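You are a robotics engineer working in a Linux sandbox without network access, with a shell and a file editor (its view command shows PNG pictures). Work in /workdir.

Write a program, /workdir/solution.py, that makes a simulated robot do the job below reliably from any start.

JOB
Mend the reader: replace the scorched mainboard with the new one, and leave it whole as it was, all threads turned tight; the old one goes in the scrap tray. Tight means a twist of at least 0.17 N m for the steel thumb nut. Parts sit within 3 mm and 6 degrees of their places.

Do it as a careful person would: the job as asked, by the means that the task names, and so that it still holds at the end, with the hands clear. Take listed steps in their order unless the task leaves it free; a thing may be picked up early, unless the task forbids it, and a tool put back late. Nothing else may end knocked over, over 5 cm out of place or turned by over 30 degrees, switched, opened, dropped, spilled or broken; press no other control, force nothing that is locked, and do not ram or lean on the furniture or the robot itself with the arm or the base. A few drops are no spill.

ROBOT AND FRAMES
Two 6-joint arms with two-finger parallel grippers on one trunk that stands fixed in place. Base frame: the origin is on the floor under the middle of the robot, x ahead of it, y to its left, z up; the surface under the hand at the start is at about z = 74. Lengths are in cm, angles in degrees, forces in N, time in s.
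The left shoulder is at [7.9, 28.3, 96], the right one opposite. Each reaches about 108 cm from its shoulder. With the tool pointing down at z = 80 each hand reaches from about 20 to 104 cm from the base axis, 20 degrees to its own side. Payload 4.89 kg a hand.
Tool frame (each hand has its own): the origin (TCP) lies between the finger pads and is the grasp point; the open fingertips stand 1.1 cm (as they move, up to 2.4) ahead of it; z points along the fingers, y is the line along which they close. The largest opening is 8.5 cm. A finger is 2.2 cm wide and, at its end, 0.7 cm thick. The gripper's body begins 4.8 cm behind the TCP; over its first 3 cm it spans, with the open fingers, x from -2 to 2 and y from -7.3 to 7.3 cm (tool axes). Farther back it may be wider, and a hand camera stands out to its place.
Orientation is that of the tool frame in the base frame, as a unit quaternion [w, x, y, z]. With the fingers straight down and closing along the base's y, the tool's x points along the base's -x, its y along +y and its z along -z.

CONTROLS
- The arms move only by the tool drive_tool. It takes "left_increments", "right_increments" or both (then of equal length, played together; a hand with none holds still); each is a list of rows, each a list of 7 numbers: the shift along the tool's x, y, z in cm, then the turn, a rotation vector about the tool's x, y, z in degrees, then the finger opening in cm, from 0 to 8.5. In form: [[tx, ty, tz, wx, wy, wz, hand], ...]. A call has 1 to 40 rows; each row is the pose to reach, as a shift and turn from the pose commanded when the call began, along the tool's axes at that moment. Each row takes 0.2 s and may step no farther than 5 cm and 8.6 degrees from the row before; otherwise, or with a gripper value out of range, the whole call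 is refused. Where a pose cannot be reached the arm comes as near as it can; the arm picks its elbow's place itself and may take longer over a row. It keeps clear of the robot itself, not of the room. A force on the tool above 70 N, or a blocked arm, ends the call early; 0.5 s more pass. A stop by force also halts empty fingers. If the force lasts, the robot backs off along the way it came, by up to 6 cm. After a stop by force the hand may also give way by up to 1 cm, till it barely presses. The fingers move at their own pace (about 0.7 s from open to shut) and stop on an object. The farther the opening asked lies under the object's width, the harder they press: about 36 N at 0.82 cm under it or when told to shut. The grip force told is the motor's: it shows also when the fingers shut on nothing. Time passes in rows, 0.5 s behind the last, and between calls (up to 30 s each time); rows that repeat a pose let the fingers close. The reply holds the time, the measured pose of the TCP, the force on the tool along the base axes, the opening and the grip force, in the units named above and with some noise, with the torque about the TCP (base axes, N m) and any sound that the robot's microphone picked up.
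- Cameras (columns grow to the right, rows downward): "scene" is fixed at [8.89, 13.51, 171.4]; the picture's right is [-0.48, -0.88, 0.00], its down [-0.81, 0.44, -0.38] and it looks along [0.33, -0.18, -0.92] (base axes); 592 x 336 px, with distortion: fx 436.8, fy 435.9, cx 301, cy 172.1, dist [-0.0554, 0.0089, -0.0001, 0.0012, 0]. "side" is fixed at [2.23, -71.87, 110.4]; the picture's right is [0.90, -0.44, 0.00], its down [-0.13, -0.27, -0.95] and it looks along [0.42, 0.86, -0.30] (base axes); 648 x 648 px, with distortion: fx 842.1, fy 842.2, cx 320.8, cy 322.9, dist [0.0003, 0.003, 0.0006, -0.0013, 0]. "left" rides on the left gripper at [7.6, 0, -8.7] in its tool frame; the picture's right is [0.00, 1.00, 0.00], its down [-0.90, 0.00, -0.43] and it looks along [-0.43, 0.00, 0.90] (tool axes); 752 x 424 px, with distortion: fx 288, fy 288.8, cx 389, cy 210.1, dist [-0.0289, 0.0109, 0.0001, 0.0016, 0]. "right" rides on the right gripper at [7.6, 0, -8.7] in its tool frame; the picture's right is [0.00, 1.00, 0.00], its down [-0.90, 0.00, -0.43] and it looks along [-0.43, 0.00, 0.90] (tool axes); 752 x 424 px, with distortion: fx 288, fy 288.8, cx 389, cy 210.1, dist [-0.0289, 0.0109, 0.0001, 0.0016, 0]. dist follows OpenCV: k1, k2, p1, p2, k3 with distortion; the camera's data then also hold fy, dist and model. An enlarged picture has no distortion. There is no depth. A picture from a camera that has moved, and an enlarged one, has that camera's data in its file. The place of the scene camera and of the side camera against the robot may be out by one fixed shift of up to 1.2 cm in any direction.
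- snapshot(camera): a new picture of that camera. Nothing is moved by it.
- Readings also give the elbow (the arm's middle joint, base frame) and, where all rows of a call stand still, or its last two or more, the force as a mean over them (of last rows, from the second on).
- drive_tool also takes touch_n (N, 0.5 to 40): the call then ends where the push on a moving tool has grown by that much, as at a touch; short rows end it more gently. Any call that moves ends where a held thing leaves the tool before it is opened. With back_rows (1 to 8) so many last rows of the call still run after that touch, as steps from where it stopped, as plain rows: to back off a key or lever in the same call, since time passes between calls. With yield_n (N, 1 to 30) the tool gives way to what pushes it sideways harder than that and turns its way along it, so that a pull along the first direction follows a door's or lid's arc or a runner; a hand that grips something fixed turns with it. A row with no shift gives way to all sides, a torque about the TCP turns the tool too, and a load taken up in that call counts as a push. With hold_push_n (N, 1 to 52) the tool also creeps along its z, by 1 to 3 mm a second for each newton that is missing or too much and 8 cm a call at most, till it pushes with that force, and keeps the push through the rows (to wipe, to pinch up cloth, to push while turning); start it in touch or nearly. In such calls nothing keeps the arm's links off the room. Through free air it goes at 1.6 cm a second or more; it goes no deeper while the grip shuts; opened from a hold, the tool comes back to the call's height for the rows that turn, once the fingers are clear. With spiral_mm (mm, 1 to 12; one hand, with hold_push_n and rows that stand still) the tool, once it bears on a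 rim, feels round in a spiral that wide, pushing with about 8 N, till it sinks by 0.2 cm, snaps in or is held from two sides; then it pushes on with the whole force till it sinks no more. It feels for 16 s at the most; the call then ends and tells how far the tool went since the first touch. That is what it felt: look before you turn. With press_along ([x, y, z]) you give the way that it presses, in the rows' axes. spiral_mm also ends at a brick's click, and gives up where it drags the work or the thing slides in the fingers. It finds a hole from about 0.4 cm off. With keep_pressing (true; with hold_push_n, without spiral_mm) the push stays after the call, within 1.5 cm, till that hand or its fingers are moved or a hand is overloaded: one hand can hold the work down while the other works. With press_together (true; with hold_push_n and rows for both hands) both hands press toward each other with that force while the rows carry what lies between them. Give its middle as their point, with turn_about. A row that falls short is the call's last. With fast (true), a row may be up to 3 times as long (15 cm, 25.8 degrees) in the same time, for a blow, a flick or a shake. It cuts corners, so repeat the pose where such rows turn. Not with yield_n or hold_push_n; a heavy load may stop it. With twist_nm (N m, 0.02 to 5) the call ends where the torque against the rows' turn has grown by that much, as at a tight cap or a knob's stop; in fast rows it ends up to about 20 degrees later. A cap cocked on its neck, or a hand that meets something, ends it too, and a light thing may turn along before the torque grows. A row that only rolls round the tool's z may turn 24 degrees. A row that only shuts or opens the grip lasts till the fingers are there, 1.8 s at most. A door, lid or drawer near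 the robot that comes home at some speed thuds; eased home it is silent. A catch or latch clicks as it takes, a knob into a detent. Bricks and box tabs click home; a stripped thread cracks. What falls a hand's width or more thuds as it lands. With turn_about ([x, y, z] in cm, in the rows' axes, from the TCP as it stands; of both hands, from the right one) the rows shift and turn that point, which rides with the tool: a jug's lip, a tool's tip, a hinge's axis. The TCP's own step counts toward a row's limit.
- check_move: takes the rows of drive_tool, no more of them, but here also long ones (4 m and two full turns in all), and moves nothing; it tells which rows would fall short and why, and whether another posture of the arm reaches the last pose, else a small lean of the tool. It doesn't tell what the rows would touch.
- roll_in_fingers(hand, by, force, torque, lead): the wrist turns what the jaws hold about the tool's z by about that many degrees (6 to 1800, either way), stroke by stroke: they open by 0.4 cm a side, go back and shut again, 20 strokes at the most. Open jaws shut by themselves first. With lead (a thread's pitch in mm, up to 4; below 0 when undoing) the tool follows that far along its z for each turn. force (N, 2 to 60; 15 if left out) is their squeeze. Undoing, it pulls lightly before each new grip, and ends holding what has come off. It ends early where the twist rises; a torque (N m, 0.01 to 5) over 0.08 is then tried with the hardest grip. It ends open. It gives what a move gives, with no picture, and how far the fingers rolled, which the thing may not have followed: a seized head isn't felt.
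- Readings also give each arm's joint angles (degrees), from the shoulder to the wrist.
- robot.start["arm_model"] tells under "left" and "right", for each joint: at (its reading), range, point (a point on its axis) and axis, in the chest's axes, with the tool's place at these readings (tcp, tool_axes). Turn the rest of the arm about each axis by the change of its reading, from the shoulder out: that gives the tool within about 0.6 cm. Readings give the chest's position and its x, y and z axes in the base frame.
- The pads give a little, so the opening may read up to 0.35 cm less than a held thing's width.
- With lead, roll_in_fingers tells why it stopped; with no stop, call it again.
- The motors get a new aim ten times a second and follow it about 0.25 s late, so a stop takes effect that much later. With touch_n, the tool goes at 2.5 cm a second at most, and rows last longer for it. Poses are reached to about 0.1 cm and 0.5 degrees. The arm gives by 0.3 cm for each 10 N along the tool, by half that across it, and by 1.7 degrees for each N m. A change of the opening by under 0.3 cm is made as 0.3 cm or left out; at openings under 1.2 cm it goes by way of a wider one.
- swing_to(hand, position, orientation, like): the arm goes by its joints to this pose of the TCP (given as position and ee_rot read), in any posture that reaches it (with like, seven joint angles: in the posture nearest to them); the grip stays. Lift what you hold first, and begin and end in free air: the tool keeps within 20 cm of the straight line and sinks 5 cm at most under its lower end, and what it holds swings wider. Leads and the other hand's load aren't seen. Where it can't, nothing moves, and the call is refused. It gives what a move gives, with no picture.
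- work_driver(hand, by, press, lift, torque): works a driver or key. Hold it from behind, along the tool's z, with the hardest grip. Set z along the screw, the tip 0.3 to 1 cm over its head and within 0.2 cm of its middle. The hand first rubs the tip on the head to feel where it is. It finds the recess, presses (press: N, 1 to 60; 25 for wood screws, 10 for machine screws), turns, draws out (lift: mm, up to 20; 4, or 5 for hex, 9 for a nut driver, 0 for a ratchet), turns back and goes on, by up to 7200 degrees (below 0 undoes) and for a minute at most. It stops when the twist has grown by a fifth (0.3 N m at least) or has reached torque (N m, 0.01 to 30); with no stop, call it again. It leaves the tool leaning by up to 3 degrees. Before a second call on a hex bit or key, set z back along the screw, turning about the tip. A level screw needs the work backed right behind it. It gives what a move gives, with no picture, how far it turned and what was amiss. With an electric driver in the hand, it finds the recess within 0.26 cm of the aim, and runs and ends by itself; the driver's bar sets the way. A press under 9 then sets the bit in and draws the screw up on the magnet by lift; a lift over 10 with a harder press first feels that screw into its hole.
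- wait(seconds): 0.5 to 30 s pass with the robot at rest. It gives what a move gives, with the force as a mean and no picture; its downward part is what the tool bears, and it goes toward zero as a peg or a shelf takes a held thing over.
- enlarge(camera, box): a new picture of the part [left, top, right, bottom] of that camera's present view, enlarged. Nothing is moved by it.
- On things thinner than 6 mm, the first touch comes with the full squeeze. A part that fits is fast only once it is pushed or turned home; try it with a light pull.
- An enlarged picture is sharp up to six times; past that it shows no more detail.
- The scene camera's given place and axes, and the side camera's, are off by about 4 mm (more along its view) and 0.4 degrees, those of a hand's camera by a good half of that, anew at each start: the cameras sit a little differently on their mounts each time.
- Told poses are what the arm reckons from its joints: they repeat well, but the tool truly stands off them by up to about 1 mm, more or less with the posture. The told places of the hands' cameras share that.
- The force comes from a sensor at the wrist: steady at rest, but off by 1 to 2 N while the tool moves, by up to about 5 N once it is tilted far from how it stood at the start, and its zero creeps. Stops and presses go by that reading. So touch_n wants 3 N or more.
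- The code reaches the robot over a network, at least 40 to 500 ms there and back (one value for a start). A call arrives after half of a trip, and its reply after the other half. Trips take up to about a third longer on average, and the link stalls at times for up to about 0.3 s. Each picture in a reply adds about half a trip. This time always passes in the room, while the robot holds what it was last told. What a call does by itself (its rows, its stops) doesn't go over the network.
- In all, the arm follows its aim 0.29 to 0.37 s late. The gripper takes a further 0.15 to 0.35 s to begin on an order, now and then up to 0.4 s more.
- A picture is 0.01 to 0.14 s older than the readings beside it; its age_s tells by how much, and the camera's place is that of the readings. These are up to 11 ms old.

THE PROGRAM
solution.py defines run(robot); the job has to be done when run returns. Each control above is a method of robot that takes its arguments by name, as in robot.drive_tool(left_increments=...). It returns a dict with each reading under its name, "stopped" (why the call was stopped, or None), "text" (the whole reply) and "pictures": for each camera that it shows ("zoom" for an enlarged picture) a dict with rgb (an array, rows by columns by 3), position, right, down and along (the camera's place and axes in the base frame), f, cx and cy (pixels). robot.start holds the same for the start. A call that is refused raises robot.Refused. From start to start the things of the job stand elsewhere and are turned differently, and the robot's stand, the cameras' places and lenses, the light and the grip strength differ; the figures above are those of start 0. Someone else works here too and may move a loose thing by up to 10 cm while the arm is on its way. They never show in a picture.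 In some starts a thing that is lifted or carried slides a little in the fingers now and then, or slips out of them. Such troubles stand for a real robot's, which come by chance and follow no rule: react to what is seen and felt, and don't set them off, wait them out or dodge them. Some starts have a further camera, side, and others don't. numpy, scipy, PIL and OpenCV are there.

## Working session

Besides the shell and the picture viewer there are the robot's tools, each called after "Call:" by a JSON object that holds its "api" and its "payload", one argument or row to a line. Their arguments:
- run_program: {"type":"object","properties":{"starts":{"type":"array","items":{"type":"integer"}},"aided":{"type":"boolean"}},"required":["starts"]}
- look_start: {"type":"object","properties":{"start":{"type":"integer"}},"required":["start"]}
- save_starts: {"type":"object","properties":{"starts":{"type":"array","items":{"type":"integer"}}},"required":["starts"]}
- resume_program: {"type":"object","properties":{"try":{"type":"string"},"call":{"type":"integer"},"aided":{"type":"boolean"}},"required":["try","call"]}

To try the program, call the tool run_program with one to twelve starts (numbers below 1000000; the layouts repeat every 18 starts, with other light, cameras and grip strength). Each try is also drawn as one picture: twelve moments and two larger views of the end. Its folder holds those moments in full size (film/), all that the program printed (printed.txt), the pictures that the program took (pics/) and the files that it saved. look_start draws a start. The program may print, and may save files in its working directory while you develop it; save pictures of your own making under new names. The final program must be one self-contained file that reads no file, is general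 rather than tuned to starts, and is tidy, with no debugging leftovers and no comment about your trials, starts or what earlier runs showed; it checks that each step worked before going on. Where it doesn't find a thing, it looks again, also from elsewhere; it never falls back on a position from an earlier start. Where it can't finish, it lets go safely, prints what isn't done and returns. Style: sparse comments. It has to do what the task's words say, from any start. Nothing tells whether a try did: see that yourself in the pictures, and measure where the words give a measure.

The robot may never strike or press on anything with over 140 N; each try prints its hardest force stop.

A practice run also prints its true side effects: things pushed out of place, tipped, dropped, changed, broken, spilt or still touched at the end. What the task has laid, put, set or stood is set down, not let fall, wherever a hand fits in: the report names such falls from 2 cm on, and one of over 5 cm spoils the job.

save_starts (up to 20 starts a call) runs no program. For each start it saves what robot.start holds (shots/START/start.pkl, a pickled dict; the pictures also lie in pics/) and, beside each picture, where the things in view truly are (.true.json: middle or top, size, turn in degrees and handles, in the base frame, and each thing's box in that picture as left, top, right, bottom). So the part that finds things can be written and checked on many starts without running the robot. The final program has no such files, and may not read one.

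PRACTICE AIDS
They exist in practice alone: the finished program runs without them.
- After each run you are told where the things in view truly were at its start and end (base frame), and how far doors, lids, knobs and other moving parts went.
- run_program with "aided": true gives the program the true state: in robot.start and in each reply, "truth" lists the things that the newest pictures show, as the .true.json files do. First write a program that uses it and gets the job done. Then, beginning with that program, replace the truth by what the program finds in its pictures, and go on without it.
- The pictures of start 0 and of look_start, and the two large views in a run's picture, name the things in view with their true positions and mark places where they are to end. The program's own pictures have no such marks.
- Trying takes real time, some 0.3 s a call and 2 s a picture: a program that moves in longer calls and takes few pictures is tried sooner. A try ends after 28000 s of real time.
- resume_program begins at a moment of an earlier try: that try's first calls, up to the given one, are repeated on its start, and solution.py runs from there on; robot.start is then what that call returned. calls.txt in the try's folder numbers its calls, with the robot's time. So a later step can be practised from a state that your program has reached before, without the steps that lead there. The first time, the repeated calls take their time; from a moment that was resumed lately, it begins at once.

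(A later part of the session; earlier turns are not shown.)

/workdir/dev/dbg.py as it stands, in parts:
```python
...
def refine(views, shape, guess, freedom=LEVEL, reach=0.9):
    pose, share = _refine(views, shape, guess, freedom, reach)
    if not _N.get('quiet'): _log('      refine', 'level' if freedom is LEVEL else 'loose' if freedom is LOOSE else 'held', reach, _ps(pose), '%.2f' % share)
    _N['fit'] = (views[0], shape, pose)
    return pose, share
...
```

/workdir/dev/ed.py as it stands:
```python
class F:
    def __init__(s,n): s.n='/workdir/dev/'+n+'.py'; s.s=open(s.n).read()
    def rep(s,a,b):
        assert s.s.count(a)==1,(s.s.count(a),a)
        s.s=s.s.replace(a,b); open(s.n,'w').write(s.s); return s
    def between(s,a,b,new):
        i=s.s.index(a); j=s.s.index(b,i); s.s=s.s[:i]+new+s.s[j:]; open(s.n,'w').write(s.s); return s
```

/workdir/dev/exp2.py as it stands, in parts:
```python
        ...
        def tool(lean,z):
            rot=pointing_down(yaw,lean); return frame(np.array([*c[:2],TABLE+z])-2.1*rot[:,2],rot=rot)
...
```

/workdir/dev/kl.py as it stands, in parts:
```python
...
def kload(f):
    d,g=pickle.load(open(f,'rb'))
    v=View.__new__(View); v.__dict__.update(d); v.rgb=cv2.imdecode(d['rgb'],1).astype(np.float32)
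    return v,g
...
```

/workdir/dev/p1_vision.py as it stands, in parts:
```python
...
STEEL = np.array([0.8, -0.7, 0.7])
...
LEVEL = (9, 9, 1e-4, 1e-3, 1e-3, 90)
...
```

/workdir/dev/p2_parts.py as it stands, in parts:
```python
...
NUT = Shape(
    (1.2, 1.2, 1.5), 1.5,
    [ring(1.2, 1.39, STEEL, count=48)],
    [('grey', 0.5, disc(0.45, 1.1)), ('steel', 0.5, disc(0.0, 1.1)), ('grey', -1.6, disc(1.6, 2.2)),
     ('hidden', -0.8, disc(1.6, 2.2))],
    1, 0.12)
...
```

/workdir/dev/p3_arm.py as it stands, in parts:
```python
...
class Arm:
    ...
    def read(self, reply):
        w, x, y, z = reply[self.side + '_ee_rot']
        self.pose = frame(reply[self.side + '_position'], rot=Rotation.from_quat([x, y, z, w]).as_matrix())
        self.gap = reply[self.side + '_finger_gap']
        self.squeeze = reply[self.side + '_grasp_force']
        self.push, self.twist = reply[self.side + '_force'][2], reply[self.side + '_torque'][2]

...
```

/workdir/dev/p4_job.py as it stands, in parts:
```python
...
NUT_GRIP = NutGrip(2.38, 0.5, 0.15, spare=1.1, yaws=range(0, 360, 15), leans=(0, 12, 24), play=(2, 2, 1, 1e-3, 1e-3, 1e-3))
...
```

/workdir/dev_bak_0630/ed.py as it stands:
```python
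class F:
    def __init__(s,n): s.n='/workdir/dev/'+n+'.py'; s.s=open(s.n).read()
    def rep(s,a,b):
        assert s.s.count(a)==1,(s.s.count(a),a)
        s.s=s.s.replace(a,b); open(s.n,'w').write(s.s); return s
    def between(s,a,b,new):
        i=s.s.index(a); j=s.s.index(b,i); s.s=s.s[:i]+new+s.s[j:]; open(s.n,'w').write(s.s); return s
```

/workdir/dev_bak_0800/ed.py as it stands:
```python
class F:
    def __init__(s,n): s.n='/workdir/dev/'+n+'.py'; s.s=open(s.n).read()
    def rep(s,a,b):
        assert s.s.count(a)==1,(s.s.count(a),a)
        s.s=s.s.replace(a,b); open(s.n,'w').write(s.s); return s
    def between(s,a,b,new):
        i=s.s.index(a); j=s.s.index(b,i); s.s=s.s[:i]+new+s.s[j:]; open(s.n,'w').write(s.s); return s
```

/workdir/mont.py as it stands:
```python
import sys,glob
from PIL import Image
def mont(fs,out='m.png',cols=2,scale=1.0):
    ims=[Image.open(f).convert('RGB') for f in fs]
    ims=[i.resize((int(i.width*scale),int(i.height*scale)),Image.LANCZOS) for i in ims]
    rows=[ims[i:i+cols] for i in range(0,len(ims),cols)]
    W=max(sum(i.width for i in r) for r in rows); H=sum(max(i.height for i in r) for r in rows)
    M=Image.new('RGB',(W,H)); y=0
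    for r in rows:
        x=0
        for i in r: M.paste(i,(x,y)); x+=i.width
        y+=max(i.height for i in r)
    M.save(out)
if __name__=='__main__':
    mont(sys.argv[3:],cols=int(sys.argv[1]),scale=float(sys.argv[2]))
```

```bash
cd /workdir/runs; L() { grep -v "refine\|choose\|pick [lr]" 024_start$1/log.txt | cut -c1-150 | awk -F'[][ ]+' -v a=$2 -v b=$3 '$2>=a && $2<=b' | uniq; }; L 1003 453 475 | grep -v "^.\{14\}     [lr] [0-9]*  \[\|measure"; echo;  L 1006 83 110 | grep -v "^.\{14\}     [lr] [0-9]*  \[\|measure"; grep "> second thumb nut (" 024_start1006/log.txt | cut -c1-130| head -8; ls 024_start1003/v04[5-7]* 024_start1006/v00[89]* 024_start1006/v01[01]*
```

```text
[ 453 1123.1]    -> hold change [ 0.01  0.06 -0.06] [ 0. -0.  0.]
[ 453 1123.1] insert left 
[ 453 1123.1]    -> tool [40.98 21.06 81.59]
[ 453 1123.1] DROP second thumb nut 0 of 5
[ 454 1126.8]     l 8  [40.95 21.06 83.22] w66 t0.8 gap 2.79 0.0 F [-0.8, -0.9, -0.3] T [0.14, -0.12, -0.02]  
[ 454 1126.8] TROUBLE in insert the second thumb nut slipped from the fingers
[ 454 1126.8] withdraw
[ 455 1128.5]     l 1  [40.95 21.06 83.22] w66 t0.8 gap 3.48 0.1 F [-0.6, -1.1, -0.3] T [0.17, -0.11, -0.01]  
[ 456 1130.4]     l 4  [40.98 21.07 88.2 ] w66 t0.8 gap 3.48 0.0 F [-0.1, 0.2, -0.6] T [-0.02, -0.02, -0.02]  
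[ 457 1131.6]     r 1  [ 41.89 -27.04 101.91] w-3 t0.5 gap 6.8 0.0 F [0.0, -1.0, -1.5] T [0.13, 0.01, 0.0]  
[ 457 1131.6]    -> left  [40.98 21.12 82.42] w65 t0 width 2.38 cost 0.0 crowd 0.0 sink 0.00 stretch 30.4 room 16.4
[ 457 1131.6] find left second thumb nut 
[ 458 1133.6]     l 4  [43.5  24.65 88.99] w60 t0.1 gap 3.48 0.1 F [-0.5, -0.3, -0.2] T [0.04, -0.08, 0.0]  
[ 459 1133.6]    -> second thumb nut None from (40.98 21.12 79.50 y23.8 t0.0) anyhow
[ 460 1133.6]       search 14 74.0 (32.50 20.92 74.00 y0.0 t0.0) 0.03 (32.62 22.12 74.00 y0.0 t0.0) 0.02 (31.42 22.12 74.00 y0.0 t0.0) 0.01
[ 460 1133.6]       search 14 76.0 (32.98 21.04 76.00 y0.0 t0.0) 0.03 (33.10 22.24 76.00 y0.0 t0.0) 0.01 (31.90 22.00 76.00 y0.0 t0.0) 0.01
[ 460 1133.6]       search 14 78.0 (34.90 20.20 78.00 y0.0 t0.0) 0.07 (40.78 21.88 78.00 y0.0 t0.0) 0.06 (35.14 21.40 78.00 y0.0 t0.0) 0.05
[ 461 1138.1]     l 7  [ 43.56  24.62 100.94] w60 t0.1 gap 3.48 0.1 F [0.1, 0.1, -0.5] T [-0.01, 0.01, -0.02]  
[ 462 1138.1]       search 26 74.0 (61.24 24.82 74.00 y0.0 t0.0) 0.39 (15.16 47.14 74.00 y0.0 t0.0) 0.16 (15.16 45.88 74.00 y0.0 t0.0) 0.15
[ 462 1138.1]       search 26 76.0 (65.20 -4.88 76.00 y0.0 t0.0) 0.44 (64.84 -3.26 76.00 y0.0 t0.0) 0.40 (64.66 -2.00 76.00 y0.0 t0.0) 0.39
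[ 462 1138.1]       search 26 78.0 (63.40 -3.44 78.00 y0.0 t0.0) 0.44 (63.22 -2.18 78.00 y0.0 t0.0) 0.39 (63.04 -0.92 78.00 y0.0 t0.0) 0.38
[ 463 1138.1]       search 30 74.0 (56.52 -6.36 74.00 y0.0 t0.0) 0.50 (41.40 34.14 74.00 y0.0 t0.0) 0.47 (54.18 -5.28 74.00 y0.0 t0.0) 0.46
[ 463 1138.1]       search 30 76.0 (55.62 -5.82 76.00 y0.0 t0.0) 0.50 (40.86 33.78 76.00 y0.0 t0.0) 0.46 (53.46 -4.74 76.00 y0.0 t0.0) 0.46
[ 463 1138.1]       search 30 78.0 (39.60 8.22 78.00 y0.0 t0.0) 0.60 (54.90 -5.28 78.00 y0.0 t0.0) 0.49 (40.50 33.42 78.00 y0.0 t0.0) 0.46
[ 464 1143.9]     l 9  [42.11 11.73 88.21] w77 t0.1 gap 3.48 0.0 F [0.1, 0.1, -0.2] T [0.01, 0.01, 0.0]  
[ 465 1143.9]    -> second thumb nut None from (39.60 8.22 78.00 y24.0 t0.0) anyhow
[ 466 1148.2]     l 12  [44.22 38.09 88.14] w40 t0.3 gap 3.48 0.1 F [0.0, -0.9, -0.3] T [0.14, -0.01, -0.01]  
[ 467 1148.2]    -> second thumb nut None from (41.40 34.14 74.00 y24.0 t0.0) anyhow
[ 468 1153.7]     l 18  [58.21 -2.09 88.19] w83 t0.1 gap 3.48 0.1 F [-0.7, 0.6, -0.1] T [-0.08, -0.12, -0.01]  
[ 469 1153.7]    -> second thumb nut None from (55.62 -5.82 76.00 y24.0 t0.0) anyhow
[ 470 1159.0]     l 17  [ 33.61  24.78 100.86] w61 t0.4 gap 3.48 0.0 F [0.0, -1.1, -0.7] T [0.17, -0.02, -0.01]  
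[ 471 1159.0]       search 26 74.0 (60.88 24.64 74.00 y0.0 t0.0) 0.44 (53.50 -4.34 74.00 y0.0 t0.0) 0.27 (55.12 -4.70 74.00 y0.0 t0.0) 0.26
[ 471 1159.0]       search 26 76.0 (63.76 -1.82 76.00 y0.0 t0.0) 0.44 (54.58 -4.34 76.00 y0.0 t0.0) 0.29 (52.24 -2.90 76.00 y0.0 t0.0) 0.28
[ 471 1159.0]       search 26 78.0 (39.64 8.98 78.00 y0.0 t0.0) 0.92 (61.60 -0.38 78.00 y0.0 t0.0) 0.46 (41.08 15.28 78.00 y0.0 t0.0) 0.41
[ 472 1163.5]     l 10  [42.19 12.51 88.16] w77 t0.1 gap 3.48 0.2 F [-0.1, 0.0, 0.2] T [-0.01, 0.0, 0.01]  
[ 473 1163.5]    -> second thumb nut None from (39.64 8.98 78.00 y24.0 t0.0) anyhow
[ 474 1166.4]     l 5  [43.67 18.85 88.09] w68 t0.0 gap 3.48 0.0 F [-0.1, -0.5, -0.3] T [0.08, -0.04, -0.01]  
[ 475 1166.4]    -> second thumb nut None from (41.08 15.28 78.00 y24.0 t0.0) anyhow

[  83  257.1]     l 6  [44.12 23.98 83.3 ] w129 t0.5 gap 2.32 36.1 F [0.0, 0.5, -0.4] T [-0.07, 0.0, 0.01]  
[  83  257.1] DROP second thumb nut 13 of 17
[  84  261.5]     l 20 {'touch_n': 5} [44.03 23.94 78.35] w129 t0.1 gap 2.74 0.5 F [0.3, -0.2, 1.4] T [-0.01, 0.06, -0.02] stopped in row 18 (left han
[  84  261.5] TROUBLE in set_down the second thumb nut slipped from the fingers
[  84  261.5] withdraw
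[  85  263.1]     l 1  [44.03 23.94 78.35] w129 t0.2 gap 3.46 0.0 F [0.3, 0.0, 0.3] T [0.02, 0.02, -0.01]  
[  86  265.2]     l 6  [44.   23.95 88.08] w129 t0.2 gap 3.46 0.1 F [0.3, 0.0, -0.3] T [0.0, 0.05, -0.02]  
[  87  266.4]     r 1  [ 42.02 -26.95 102.07] w-3 t0.0 gap 8.51 0.1 F [-0.2, -0.1, -0.1] T [0.01, 0.0, 0.01]  
[  87  266.4]    -> left  [43.97 24.   76.92] w132 t0 width 2.38 cost 0.0 crowd 0.0 sink 0.00 stretch 30.3 room 11.1
[  87  266.4] find left second thumb nut 
[  88  268.7]     l 6  [41.23 27.92 88.17] w127 t0.3 gap 3.46 0.0 F [0.9, -0.3, -0.2] T [0.04, 0.12, -0.01]  
[  90  275.0]     l 22  [48.62 24.27 88.11] w31 t0.3 gap 3.46 0.1 F [-0.2, 0.0, 0.4] T [0.0, -0.03, 0.0]  
[  91  275.0]    -> second thumb nut (44.04 23.19 75.20 y-80.0 t90.0) from (43.97 24.00 74.00 y-24.3 t0.0) anyhow
[  91  275.0] reach_round left second thumb nut 
[  91  275.0]    -> left MAKESHIFT [44.35 21.42 77.17] w121 t22 width 2.38 cost -0.4 crowd 0.5 sink 0.00 stretch 38.4 room 9.1
[  92  281.9]     l 23  [44.31 21.36 88.33] w121 t22.3 gap 3.46 0.0 F [0.0, 0.4, -0.1] T [-0.06, 0.01, -0.04]  
[  93  286.1]     l 16 {'touch_n': 5} [44.33 21.36 81.61] w121 t21.7 gap 3.46 0.1 F [0.3, 0.3, 0.3] T [-0.05, 0.03, -0.01]  
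[  94  287.5]     l 2  [44.32 21.44 81.73] w121 t21.7 gap 3.46 0.1 F [-0.4, 0.0, 0.3] T [-0.01, -0.07, -0.07]  
[  95  288.9]     l 2  [44.41 21.47 81.63] w121 t22.3 gap 3.46 0.1 F [-0.3, 0.1, -0.1] T [-0.03, -0.04, -0.05]  
[  96  293.6]     l 19 {'touch_n': 5} [44.34 21.43 77.17] w121 t22.3 gap 3.46 0.1 F [0.0, 0.3, 0.4] T [-0.06, 0.0, -0.03]  
[  97  295.8]     l 1  [44.33 21.44 77.17] w121 t21.7 gap 2.32 36.0 F [-0.2, 0.6, 0.6] T [-0.08, -0.02, -0.04]  
[  98  300.4]     l 18 {'touch_n': 7} [44.33 21.39 83.73] w121 t21.7 gap 2.32 36.0 F [0.0, 0.0, -1.1] T [0.05, -0.01, -0.03]  
[  98  300.4] withdraw
[  99  301.5]     l 1  [44.32 21.39 83.71] w121 t21.7 gap 2.32 36.4 F [0.0, 0.5, -1.1] T [-0.02, -0.02, -0.03]  
[ 100  302.8]     r 1  [ 42.02 -26.96 102.07] w-3 t0.0 gap 8.51 0.0 F [-0.2, -0.1, -0.3] T [0.0, -0.01, 0.01]  
[ 100  302.8] lay_aside left
[ 100  302.8] reserve_spot second thumb nut
[ 100  302.8]    -> (45.00 24.00 74.00 y99.6 t0.0)
[ 100  302.8] set_down left 
[ 101  309.6]     l 29  [46.4  25.12 82.56] w30 t56.0 gap 2.32 35.6 F [1.8, -0.7, 1.0] T [0.14, -0.01, -0.19]  
[ 102  313.1]     l 12 {'touch_n': 5} [46.37 25.16 78.88] w30 t56.2 gap 2.32 36.1 F [1.6, -0.5, 1.6] T [0.15, -0.06, -0.15]  
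[ 103  319.1]     l 40 {'touch_n': 4} [46.29 25.15 76.21] w30 t56.4 gap 2.32 35.6 F [1.6, -0.2, 1.8] T [0.12, -0.05, -0.13] stopped in row 25 (left ha
[ 104  320.7]     l 1  [46.29 25.15 76.21] w30 t56.4 gap 3.53 0.1 F [1.7, -0.2, 1.7] T [0.11, -0.04, -0.13]  
[ 105  323.0]     l 7  [46.28 25.16 87.96] w30 t56.4 gap 3.53 0.1 F [1.6, -0.3, 0.9] T [0.08, 0.04, -0.16]  
[ 105  323.0]    -> left  [45.   24.   76.92] w31 t0 width 2.38 cost 0.0 crowd 0.0 sink 0.00 stretch 31.2 room 10.7
[ 105  323.0] find left second thumb nut 
[ 106  327.8]     l 18  [49.45 25.96 88.15] w28 t0.1 gap 3.53 0.0 F [0.5, 0.1, 0.2] T [0.0, 0.05, -0.01]  
[ 108  334.0]     l 22  [46.29 19.61 88.15] w-63 t0.3 gap 3.53 0.0 F [0.4, 0.6, 0.3] T [-0.06, 0.05, -0.01]  
[ 109  334.0]    -> second thumb nut None from (45.00 24.00 74.00 y39.6 t0.0) anyhow
[ 110  334.0]       search 14 74.0 (36.64 18.76 74.00 y0.0 t0.0) 0.99 (45.04 24.28 74.00 y0.0 t0.0) 0.98 (58.72 19.96 74.00 y0.0 t0.0) 0.44
[ 110  334.0]       search 14 76.0 (37.48 19.60 76.00 y0.0 t0.0) 1.00 (45.04 24.52 76.00 y0.0 t0.0) 0.97 (57.52 20.68 76.00 y0.0 t0.0) 0.29
[ 110  334.0]       search 14 78.0 (38.20 20.44 78.00 y0.0 t0.0) 0.95 (44.92 24.76 78.00 y0.0 t0.0) 0.86 (56.32 21.28 78.00 y0.0 t0.0) 0.28
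[  55  158.6]    -> second thumb nut (49.23 17.80 78.00 y96.5 t0.0) from (49.22 17.80 78.00 y96.5 t0.0) 
[  57  162.0]    -> second thumb nut (49.24 17.80 78.00 y96.5 t0.0) from (49.23 17.80 78.00 y96.5 t0.0) 
[  91  275.0]    -> second thumb nut (44.04 23.19 75.20 y-80.0 t90.0) from (43.97 24.00 74.00 y-24.3 t0.0) anyhow
[ 239  702.1]    -> second thumb nut (45.08 24.28 74.00 y0.0 t0.0) from (49.38 27.12 74.00 y40.0 t0.0) anyhow
024_start1003/v0452_cover.jpg
024_start1003/v0453_held.jpg
024_start1003/v0459_nutA_none.jpg
024_start1003/v0465_nutA_none.jpg
024_start1003/v0467_nutA_none.jpg
024_start1003/v0469_nutA_none.jpg
024_start1003/v0473_nutA_none.jpg
024_start1003/v0475_nutA_none.jpg
024_start1006/v0081_held.jpg
024_start1006/v0091_nutA.jpg
024_start1006/v0109_nutA_none.jpg
024_start1006/v0114_nutA_none.jpg
024_start1006/v0118_nutA_none.jpg
```

```bash
cd /workdir; ls runs/024_start1007/v046* runs/024_start1006/v023*; grep -A3 "^\[ 10[89] " runs/024_start1006/log.txt | grep refine | cut -c1-100;  python mont.py 3 0.5 runs/024_start1003/v0459_nutA_none.jpg runs/024_start1003/v0475_nutA_none.jpg runs/024_start1007/v0461_nutA.jpg runs/024_start1006/v0109_nutA_none.jpg runs/024_start1006/v0118_nutA_none.jpg runs/024_start1006/v0239_nutA.jpg
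```

```text
runs/024_start1006/v0230_nutA_none.jpg
runs/024_start1006/v0234_nutA_none.jpg
runs/024_start1006/v0239_nutA.jpg
runs/024_start1007/v0461_nutA.jpg
[ 109  334.0]       refine held 0.3 (45.08 24.25 74.00 y0.0 t0.0) 0.54
[ 109  334.0]       refine held 0.9 (45.08 24.25 74.00 y-0.0 t0.0) 0.54
[ 109  334.0]       refine held 1.5 (45.08 24.25 74.00 y-0.0 t0.0) 0.54
```

View /workdir/m.png

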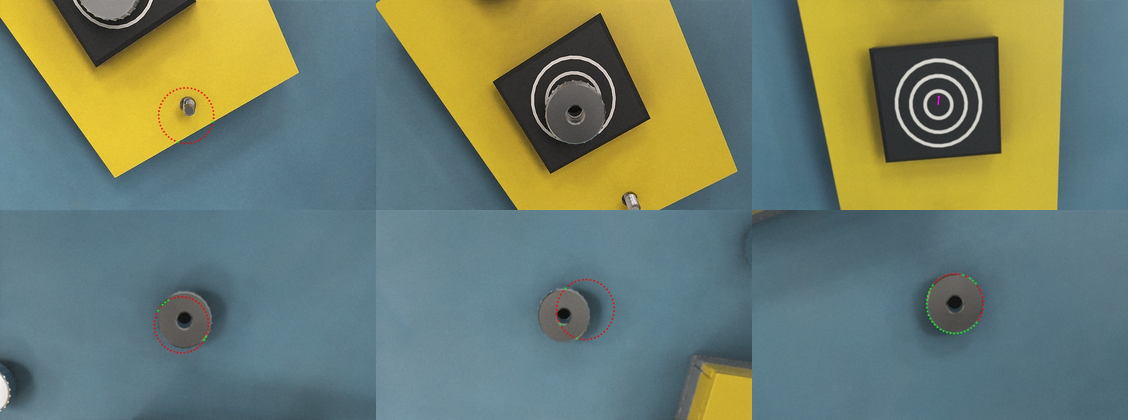

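```bash
cd /workdir/runs; L() { grep -v "refine\|choose\|pick [lr]" 024_start$1/log.txt | cut -c1-150 | awk -F'[][ ]+' -v a=$2 -v b=$3 '$2>=a && $2<=b' | uniq; }; L 1011 208 236 | grep -v "^.\{14\}     [lr] [0-9]*  \[\|measure"; grep -m1 leaflet 024_start1011/log.txt | cut -c1-80; echo; grep -A1 "reserve_spot" 024_start1010/log.txt | grep -v "^--" | cut -c1-100 | head -24; grep -m1 leaflet 024_start1010/log.txt | cut -c1-80; grep -B3 -m1 "fell short" 024_start1006/log.txt | cut -c1-200;  ls 024_start1011/v02[12]*; cd ..; python mont.py 3 0.5 runs/024_start1010/free.png runs/024_start1010/film/11* $(ls runs/024_start1011/v02[123]*board*.jpg | head -4)
```

```text
[ 208  455.2]     r 2  [ 53.33 -11.53  79.65] w70 t0.2 gap 6.8 0.1 F [-0.5, -0.3, 0.0] T [0.03, -0.05, 0.02]  
[ 209  458.4]     r 12 {'touch_n': 5} [ 53.36 -11.5   77.1 ] w70 t0.2 gap 6.8 0.1 F [-0.2, 0.0, 0.3] T [0.0, -0.01, 0.02]  
[ 210  460.1]     r 1  [ 53.36 -11.5   77.11] w70 t0.2 gap 5.6 21.9 F [-0.6, 0.4, 0.5] T [-0.04, -0.07, 0.01]  
[ 211  463.8]     r 15 {'touch_n': 7} [ 53.36 -11.54  82.54] w70 t0.3 gap 5.6 21.3 F [-0.2, 0.1, -0.3] T [-0.01, 0.0, 0.0]  
[ 211  463.8] find right housing 
[ 211  463.8] DROP new board 0 of 11
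[ 212  466.8]     r 11  [46.93  6.3  82.47] w13 t0.1 gap 6.0 0.1 F [-0.3, -0.5, -0.1] T [0.07, -0.03, 0.0]  
[ 212  466.8] TROUBLE in find the new board slipped from the fingers
[ 212  466.8] withdraw
[ 213  467.7]     l 1  [ 40.05  39.97 102.02] w-20 t0.5 gap 3.8 0.1 F [0.1, -0.8, 0.0] T [0.1, -0.01, 0.02]  
[ 214  468.9]     r 1  [46.93  6.3  82.47] w13 t0.1 gap 6.8 0.0 F [-0.4, -0.3, 0.6] T [0.04, -0.04, -0.01]  
[ 215  470.6]     r 5  [46.97  6.28 88.11] w14 t0.1 gap 6.8 0.0 F [-0.6, -0.3, 0.3] T [0.03, -0.08, -0.01]  
[ 215  470.6]    -> right  [46.87  6.28 76.11] w13 t0 width 5.60 cost 0.0 crowd 25.0 sink 1.98 stretch 52.0 room 8.7
[ 215  470.6] find right new board 
[ 216  472.8]     r 7  [50.35 10.61 88.15] w12 t0.1 gap 6.8 0.1 F [-0.7, -0.3, 0.1] T [0.05, -0.07, 0.02]  
[ 217  472.8]    -> new board None from (47.25 6.74 74.40 y-129.1 t0.0) anyhow
[ 218  472.8]       search 14 74.0 (56.65 -5.26 74.00 y96.0 t0.0) 0.39 (45.25 7.94 74.00 y36.0 t0.0) 0.34 (60.65 -7.26 74.00 y-12.0 t0.0) 0.30
[ 218  472.8]       search 14 76.0 (55.85 -4.06 76.00 y90.0 t0.0) 0.36 (59.25 -7.26 76.00 y-36.0 t0.0) 0.33 (45.25 7.74 76.00 y36.0 t0.0) 0.32
[ 218  472.8]       search 14 78.0 (58.25 -6.66 78.00 y-42.0 t0.0) 0.34 (55.05 -2.86 78.00 y90.0 t0.0) 0.34 (53.05 -6.86 78.00 y180.0 t0.0) 0.31
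[ 219  485.3]     r 30  [43.11  3.86 88.15] w-151 t0.2 gap 6.8 0.0 F [-0.3, 0.2, 0.0] T [-0.02, -0.01, 0.0]  
[ 220  487.1]     r 5  [42.79  3.52 88.12] w-157 t0.0 gap 6.8 0.0 F [-0.3, -0.1, 0.3] T [0.01, -0.01, 0.0]  
[ 221  487.1]    -> new board None from (45.25 7.94 74.00 y36.0 t0.0) anyhow
[ 222  493.8]     r 10  [ 57.18 -10.26  88.07] w-103 t0.2 gap 6.8 0.0 F [-0.6, 0.1, 0.1] T [-0.03, -0.06, 0.01]  
[ 223  493.8]    -> new board None from (56.65 -5.26 74.00 y96.0 t0.0) anyhow
[ 224  500.4]     r 6  [55.87 -8.75 88.18] w-111 t0.3 gap 6.8 0.0 F [0.3, 0.1, -0.3] T [0.01, 0.06, 0.0]  
[ 225  500.4]    -> new board None from (55.85 -4.06 76.00 y90.0 t0.0) anyhow
[ 226  512.3]     r 30  [ 50.34  10.6  100.13] w12 t0.1 gap 6.8 0.1 F [-0.8, 0.0, 0.2] T [0.0, -0.12, 0.0]  
[ 227  512.3]       search 26 74.0 (57.85 -10.26 74.00 y-102.0 t0.0) 0.54 (56.95 -4.86 74.00 y84.0 t0.0) 0.37 (54.85 -8.16 74.00 y-30.0 t0.0) 0.36
[ 227  512.3]       search 26 76.0 (56.95 -9.66 76.00 y-108.0 t0.0) 0.55 (55.75 -4.26 76.00 y96.0 t0.0) 0.35 (55.45 -12.96 76.00 y60.0 t0.0) 0.34
[ 227  512.3]       search 26 78.0 (57.55 -8.46 78.00 y-78.0 t0.0) 0.48 (53.65 -9.36 78.00 y18.0 t0.0) 0.34 (55.75 -3.36 78.00 y84.0 t0.0) 0.32
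[ 228  519.3]     r 10  [58.41 -5.11 88.1 ] w49 t0.3 gap 6.8 0.1 F [-0.4, 0.2, 0.4] T [-0.02, -0.03, -0.01]  
[ 229  519.3]    -> new board (57.27 -9.81 74.83 y-98.3 t14.3) from (56.95 -9.66 76.00 y-108.0 t0.0) anyhow
[ 229  519.3]    -> right MAKESHIFT [ 57.22 -13.07  76.56] w-110 t16 width 5.60 cost 3.7 crowd 0.9 sink 0.44 stretch 51.1 room -0.2
[ 229  519.3] reach_round right new board 
[ 229  519.3]    -> right MAKESHIFT [ 57.22 -13.07  76.56] w-110 t16 width 5.60 cost 3.7 crowd 0.9 sink 0.44 stretch 51.1 room -0.2
[ 230  528.5]     r 37  [ 54.12 -12.42  88.74] w-104 t14.8 gap 6.8 0.0 F [0.0, 0.5, 0.6] T [-0.07, 0.03, 0.02]  
[ 231  531.0]     r 9  [ 58.57 -13.28  88.95] w-110 t15.4 gap 6.8 0.1 F [-0.2, 0.0, 0.0] T [-0.01, 0.0, -0.01]  
[ 232  535.3]     r 17 {'touch_n': 5} [ 58.58 -13.26  81.97] w-110 t15.8 gap 6.8 0.1 F [-0.2, 0.4, 0.6] T [-0.05, -0.02, 0.02]  
[ 233  536.4]     r 2  [ 58.57 -13.26  82.36] w-110 t15.8 gap 6.8 0.1 F [-0.4, 0.0, 0.4] T [-0.02, -0.03, -0.01]  
[ 234  537.5]     r 2  [ 58.56 -13.25  82.38] w-110 t15.4 gap 6.8 0.0 F [0.0, 0.2, 0.2] T [-0.04, 0.03, 0.01]  
[ 235  543.1]     r 24 {'touch_n': 5} [ 57.22 -13.14  77.09] w-110 t15.5 gap 6.84 0.0 F [-1.5, -0.2, 3.4] T [-0.01, -0.08, 0.0]  
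[ 236  544.8]     r 1  [ 57.29 -13.14  77.36] w-110 t15.2 gap 4.8 3.7 F [-1.7, -0.2, 8.0] T [-0.07, -0.14, -0.01]  
[ 236  544.8] TROUBLE in pick the fingers did not get hold of the new board
[ 236  544.8] withdraw
[   6    6.5]    -> leaflet (61.40 8.80 74.00 y-96.0 t0.0) ('cover', '(43.80 7.9

[   6    7.2] reserve_spot cover
[   6    7.2] choose cover  
[   6    7.2] reserve_spot clamp bar
[   6    7.2] choose clamp bar  
[   6    7.2] reserve_spot first thumb nut
[   6    7.2] choose first thumb nut  
[   6    7.2] reserve_spot second thumb nut
[   6    7.2] choose second thumb nut  
[ 179  456.8] reserve_spot clamp bar
[ 179  456.8] TROUBLE in reserve_spot there is no free place for the clamp bar
[ 179  456.8] withdraw
[ 181  459.9] reserve_spot clamp bar
[ 181  459.9] TROUBLE in reserve_spot there is no free place for the clamp bar
[ 181  459.9] TROUBLE in lay_aside there is no free place for the clamp bar
[ 183  462.6] reserve_spot clamp bar
[ 183  462.6] TROUBLE in reserve_spot there is no free place for the clamp bar
[ 183  462.6] TROUBLE in lay_aside there is no free place for the clamp bar
[ 185  465.2] reserve_spot clamp bar
[ 185  465.2] TROUBLE in reserve_spot there is no free place for the clamp bar
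[ 185  465.2] TROUBLE in lay_aside there is no free place for the clamp bar
[ 187  467.9] reserve_spot clamp bar
[ 187  467.9] TROUBLE in reserve_spot there is no free place for the clamp bar
[ 187  467.9] TROUBLE in lay_aside there is no free place for the clamp bar
[ 189  470.5] reserve_spot clamp bar
[   6    7.2]    -> leaflet (62.60 1.10 74.00 y-81.0 t0.0) ('cover', '(37.05 20.
[ 466 1171.6]     r 7  [49.37 26.03 96.17] w49 t0.0 gap 6.84 0.1 F [-0.3, -1.1, -0.3] T [0.16, -0.02, -0.03]  
[ 467 1171.6]       search 26 74.0 (49.55 11.93 74.00 y90.0 t0.0) 0.45 (48.65 36.68 74.00 y96.0 t0.0) 0.38 (24.35 28.58 74.00 y90.0 t0.0) 0.37
[ 468 1176.5]     r 17  [24.65 28.95 84.92] w81 t0.4 gap 6.84 0.1 F [-0.1, -0.8, -0.1] T [0.13, 0.01, 0.0]  
[ 468 1176.5] TROUBLE in find the right arm fell short
024_start1011/v0217_boardA_none.jpg
024_start1011/v0221_boardA_none.jpg
024_start1011/v0223_boardA_none.jpg
024_start1011/v0225_boardA_none.jpg
024_start1011/v0229_boardA.jpg
```

View /workdir/m.png

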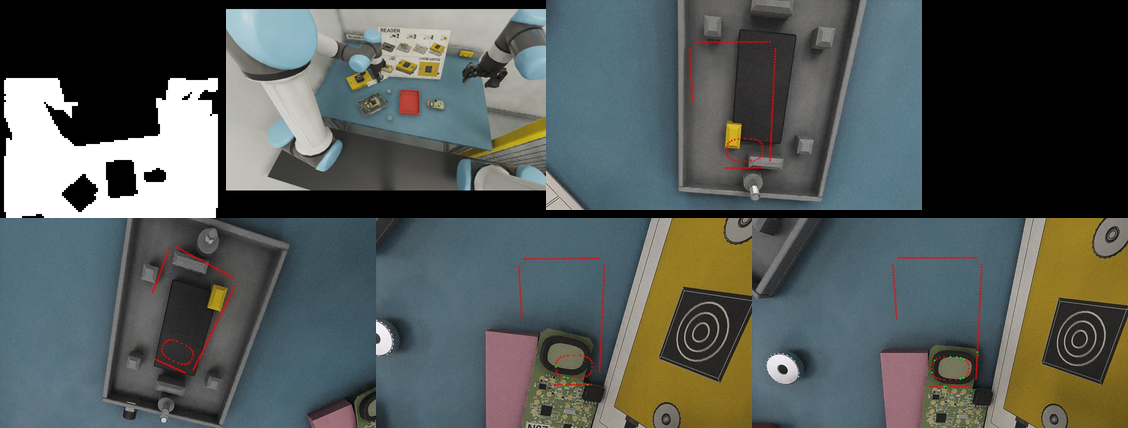

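```bash
cd /workdir/dev; cat kl.py; cat > e12.py <<'EOF'
from ed import F
f=F('p1_vision')
f.rep("        channel = view.rgb @ edge.tint.astype(np.float32)\n","        channel = edge.tint(view.rgb) if callable(edge.tint) else view.rgb @ edge.tint.astype(np.float32)\n")
EOF
python e12.py; cat > t17.py <<'EOF'
import glob,sys
exec(open('kl.py').read())
def mk(a,off): return lambda rgb: a*rgb.mean(-1)-abs(rgb[...,0]-rgb[...,2]-off)
def mk2(a,off): return lambda rgb: a*rgb.mean(-1)-np.maximum(abs(rgb[...,0]-rgb[...,2]-off),12)
tints={'old':STEEL,'a.3':mk(.3,5),'a.5':mk(.5,5),'a.8':mk(.8,5),'b.5':mk2(.5,5)}
for kind in ('nut','heldnut'):
  fs=sorted(glob.glob('/workdir/runs/02[0-4]*/k*_%s.pkl'%kind))[::2 if kind=='nut' else 1]
  res={k:[] for k in tints}; names=[]
  for f in fs:
    v,g=kload(f); out={}
    for k,t in tints.items():
        NUT.edges[0].tint=t
        fr=LEVEL[:5]+(1e-3,) if kind=='nut' else NUT_GRIP.play
        p,s=refine([v],NUT,g,fr,0.3); out[k]=(s,*(v.tool[:3,:3].T@p[:3,3]))
    if max(o[0] for o in out.values())>0.5:
        names.append(f)
        for k in out: res[k].append(out[k])
  print(kind,len(fs),len(names))
  o=np.array(res['old'])
  for k,r in res.items():
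    r=np.array(r); d=(r-o)[:,1:][(o[:,0]>0.7)]
    print(k,'share pct',np.percentile(r[:,0],[0,2,10,50]).round(2),'diff mean',d.mean(0).round(3),'sd',d.std(0).round(3), [names[i][14:] for i in np.argsort(r[:,0])[:3]])
EOF
time python t17.py
```

```text
import pickle,sys,glob
exec(''.join(open('/workdir/dev/%s.py'%n).read() for n in ('p0_head','p1_vision','p2_parts','p3_arm','p4_job')))
def kload(f):
    d,g=pickle.load(open(f,'rb'))
    v=View.__new__(View); v.__dict__.update(d); v.rgb=cv2.imdecode(d['rgb'],1).astype(np.float32)
    return v,g
def ps(p): return 'None' if p is None else '(%.2f %.2f %.2f y%.1f t%.1f)' % (*p[:3, 3], heading(p), tilt(p))
def draw(view,shape,pose,r=20):
    im=np.clip(view.rgb,0,255).astype('u1').copy(); m=trace(view,shape,pose,0.08)
    for p,e,w,s in zip(view.project(apply(pose,m[:,:3])),misfit(view,m,pose),m[:,8],m[:,7]):
        cv2.circle(im,(int(p[0]*16),int(p[1]*16)),r,(0,255,0) if abs(e)<max(0.045,1/s) and w>0.4 else (255,0,0),-1,cv2.LINE_AA,4)
    return im
nut 176 156
old share pct [0.4  0.59 0.77 0.94] diff mean [0. 0. 0.] sd [0. 0. 0.] ['021_start76/k0236_nut.pkl', '021_start78/k0302_nut.pkl', '021_start76/k0262_nut.pkl']
a.3 share pct [0.88 0.9  0.95 1.  ] diff mean [-0.001 -0.002 -0.   ] sd [0.01  0.014 0.   ] ['020_start66/k0262_nut.pkl', '024_start1002/k0397_nut.pkl', '024_start1002/k0377_nut.pkl']
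a.5 share pct [0.79 0.9  0.94 1.  ] diff mean [-0.001 -0.001 -0.   ] sd [0.01  0.013 0.   ] ['024_start1002/k0397_nut.pkl', '020_start66/k0262_nut.pkl', '021_start76/k0304_nut.pkl']
a.8 share pct [0.79 0.86 0.94 0.98] diff mean [-0.001 -0.    -0.   ] sd [0.009 0.011 0.   ] ['024_start1002/k0397_nut.pkl', '021_start76/k0304_nut.pkl', '024_start1003/k0442_nut.pkl']
b.5 share pct [0.79 0.88 0.94 1.  ] diff mean [-0.001 -0.001  0.   ] sd [0.01  0.014 0.   ] ['020_start66/k0262_nut.pkl', '024_start1002/k0397_nut.pkl', '021_start76/k0236_nut.pkl']
heldnut 95 95
old share pct [0.62 0.68 0.78 0.83] diff mean [0. 0. 0.] sd [0. 0. 0.] ['020_start70/k0085_heldnut.pkl', '024_start1005/k0382_heldnut.pkl', '021_start76/k0252_heldnut.pkl']
a.3 share pct [0.55 0.64 0.74 0.83] diff mean [ 0.02  -0.002 -0.031] sd [0.044 0.014 0.055] ['021_start80/k0084_heldnut.pkl', '020_start70/k0085_heldnut.pkl', '024_start1005/k0400_heldnut.pkl']
a.5 share pct [0.64 0.67 0.78 0.83] diff mean [ 0.018 -0.    -0.026] sd [0.02  0.011 0.033] ['021_start80/k0084_heldnut.pkl', '024_start1005/k0382_heldnut.pkl', '024_start1005/k0400_heldnut.pkl']
a.8 share pct [0.65 0.68 0.78 0.83] diff mean [ 0.012  0.    -0.018] sd [0.016 0.01  0.027] ['024_start1005/k0382_heldnut.pkl', '024_start1005/k0400_heldnut.pkl', '021_start69/k0319_heldnut.pkl']
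b.5 share pct [0.57 0.65 0.77 0.83] diff mean [ 0.027  0.001 -0.04 ] sd [0.022 0.012 0.034] ['020_start70/k0085_heldnut.pkl', '021_start80/k0084_heldnut.pkl', '024_start1005/k0382_heldnut.pkl']
real	1m4.572s
user	1m4.466s
sys	0m0.112s
```

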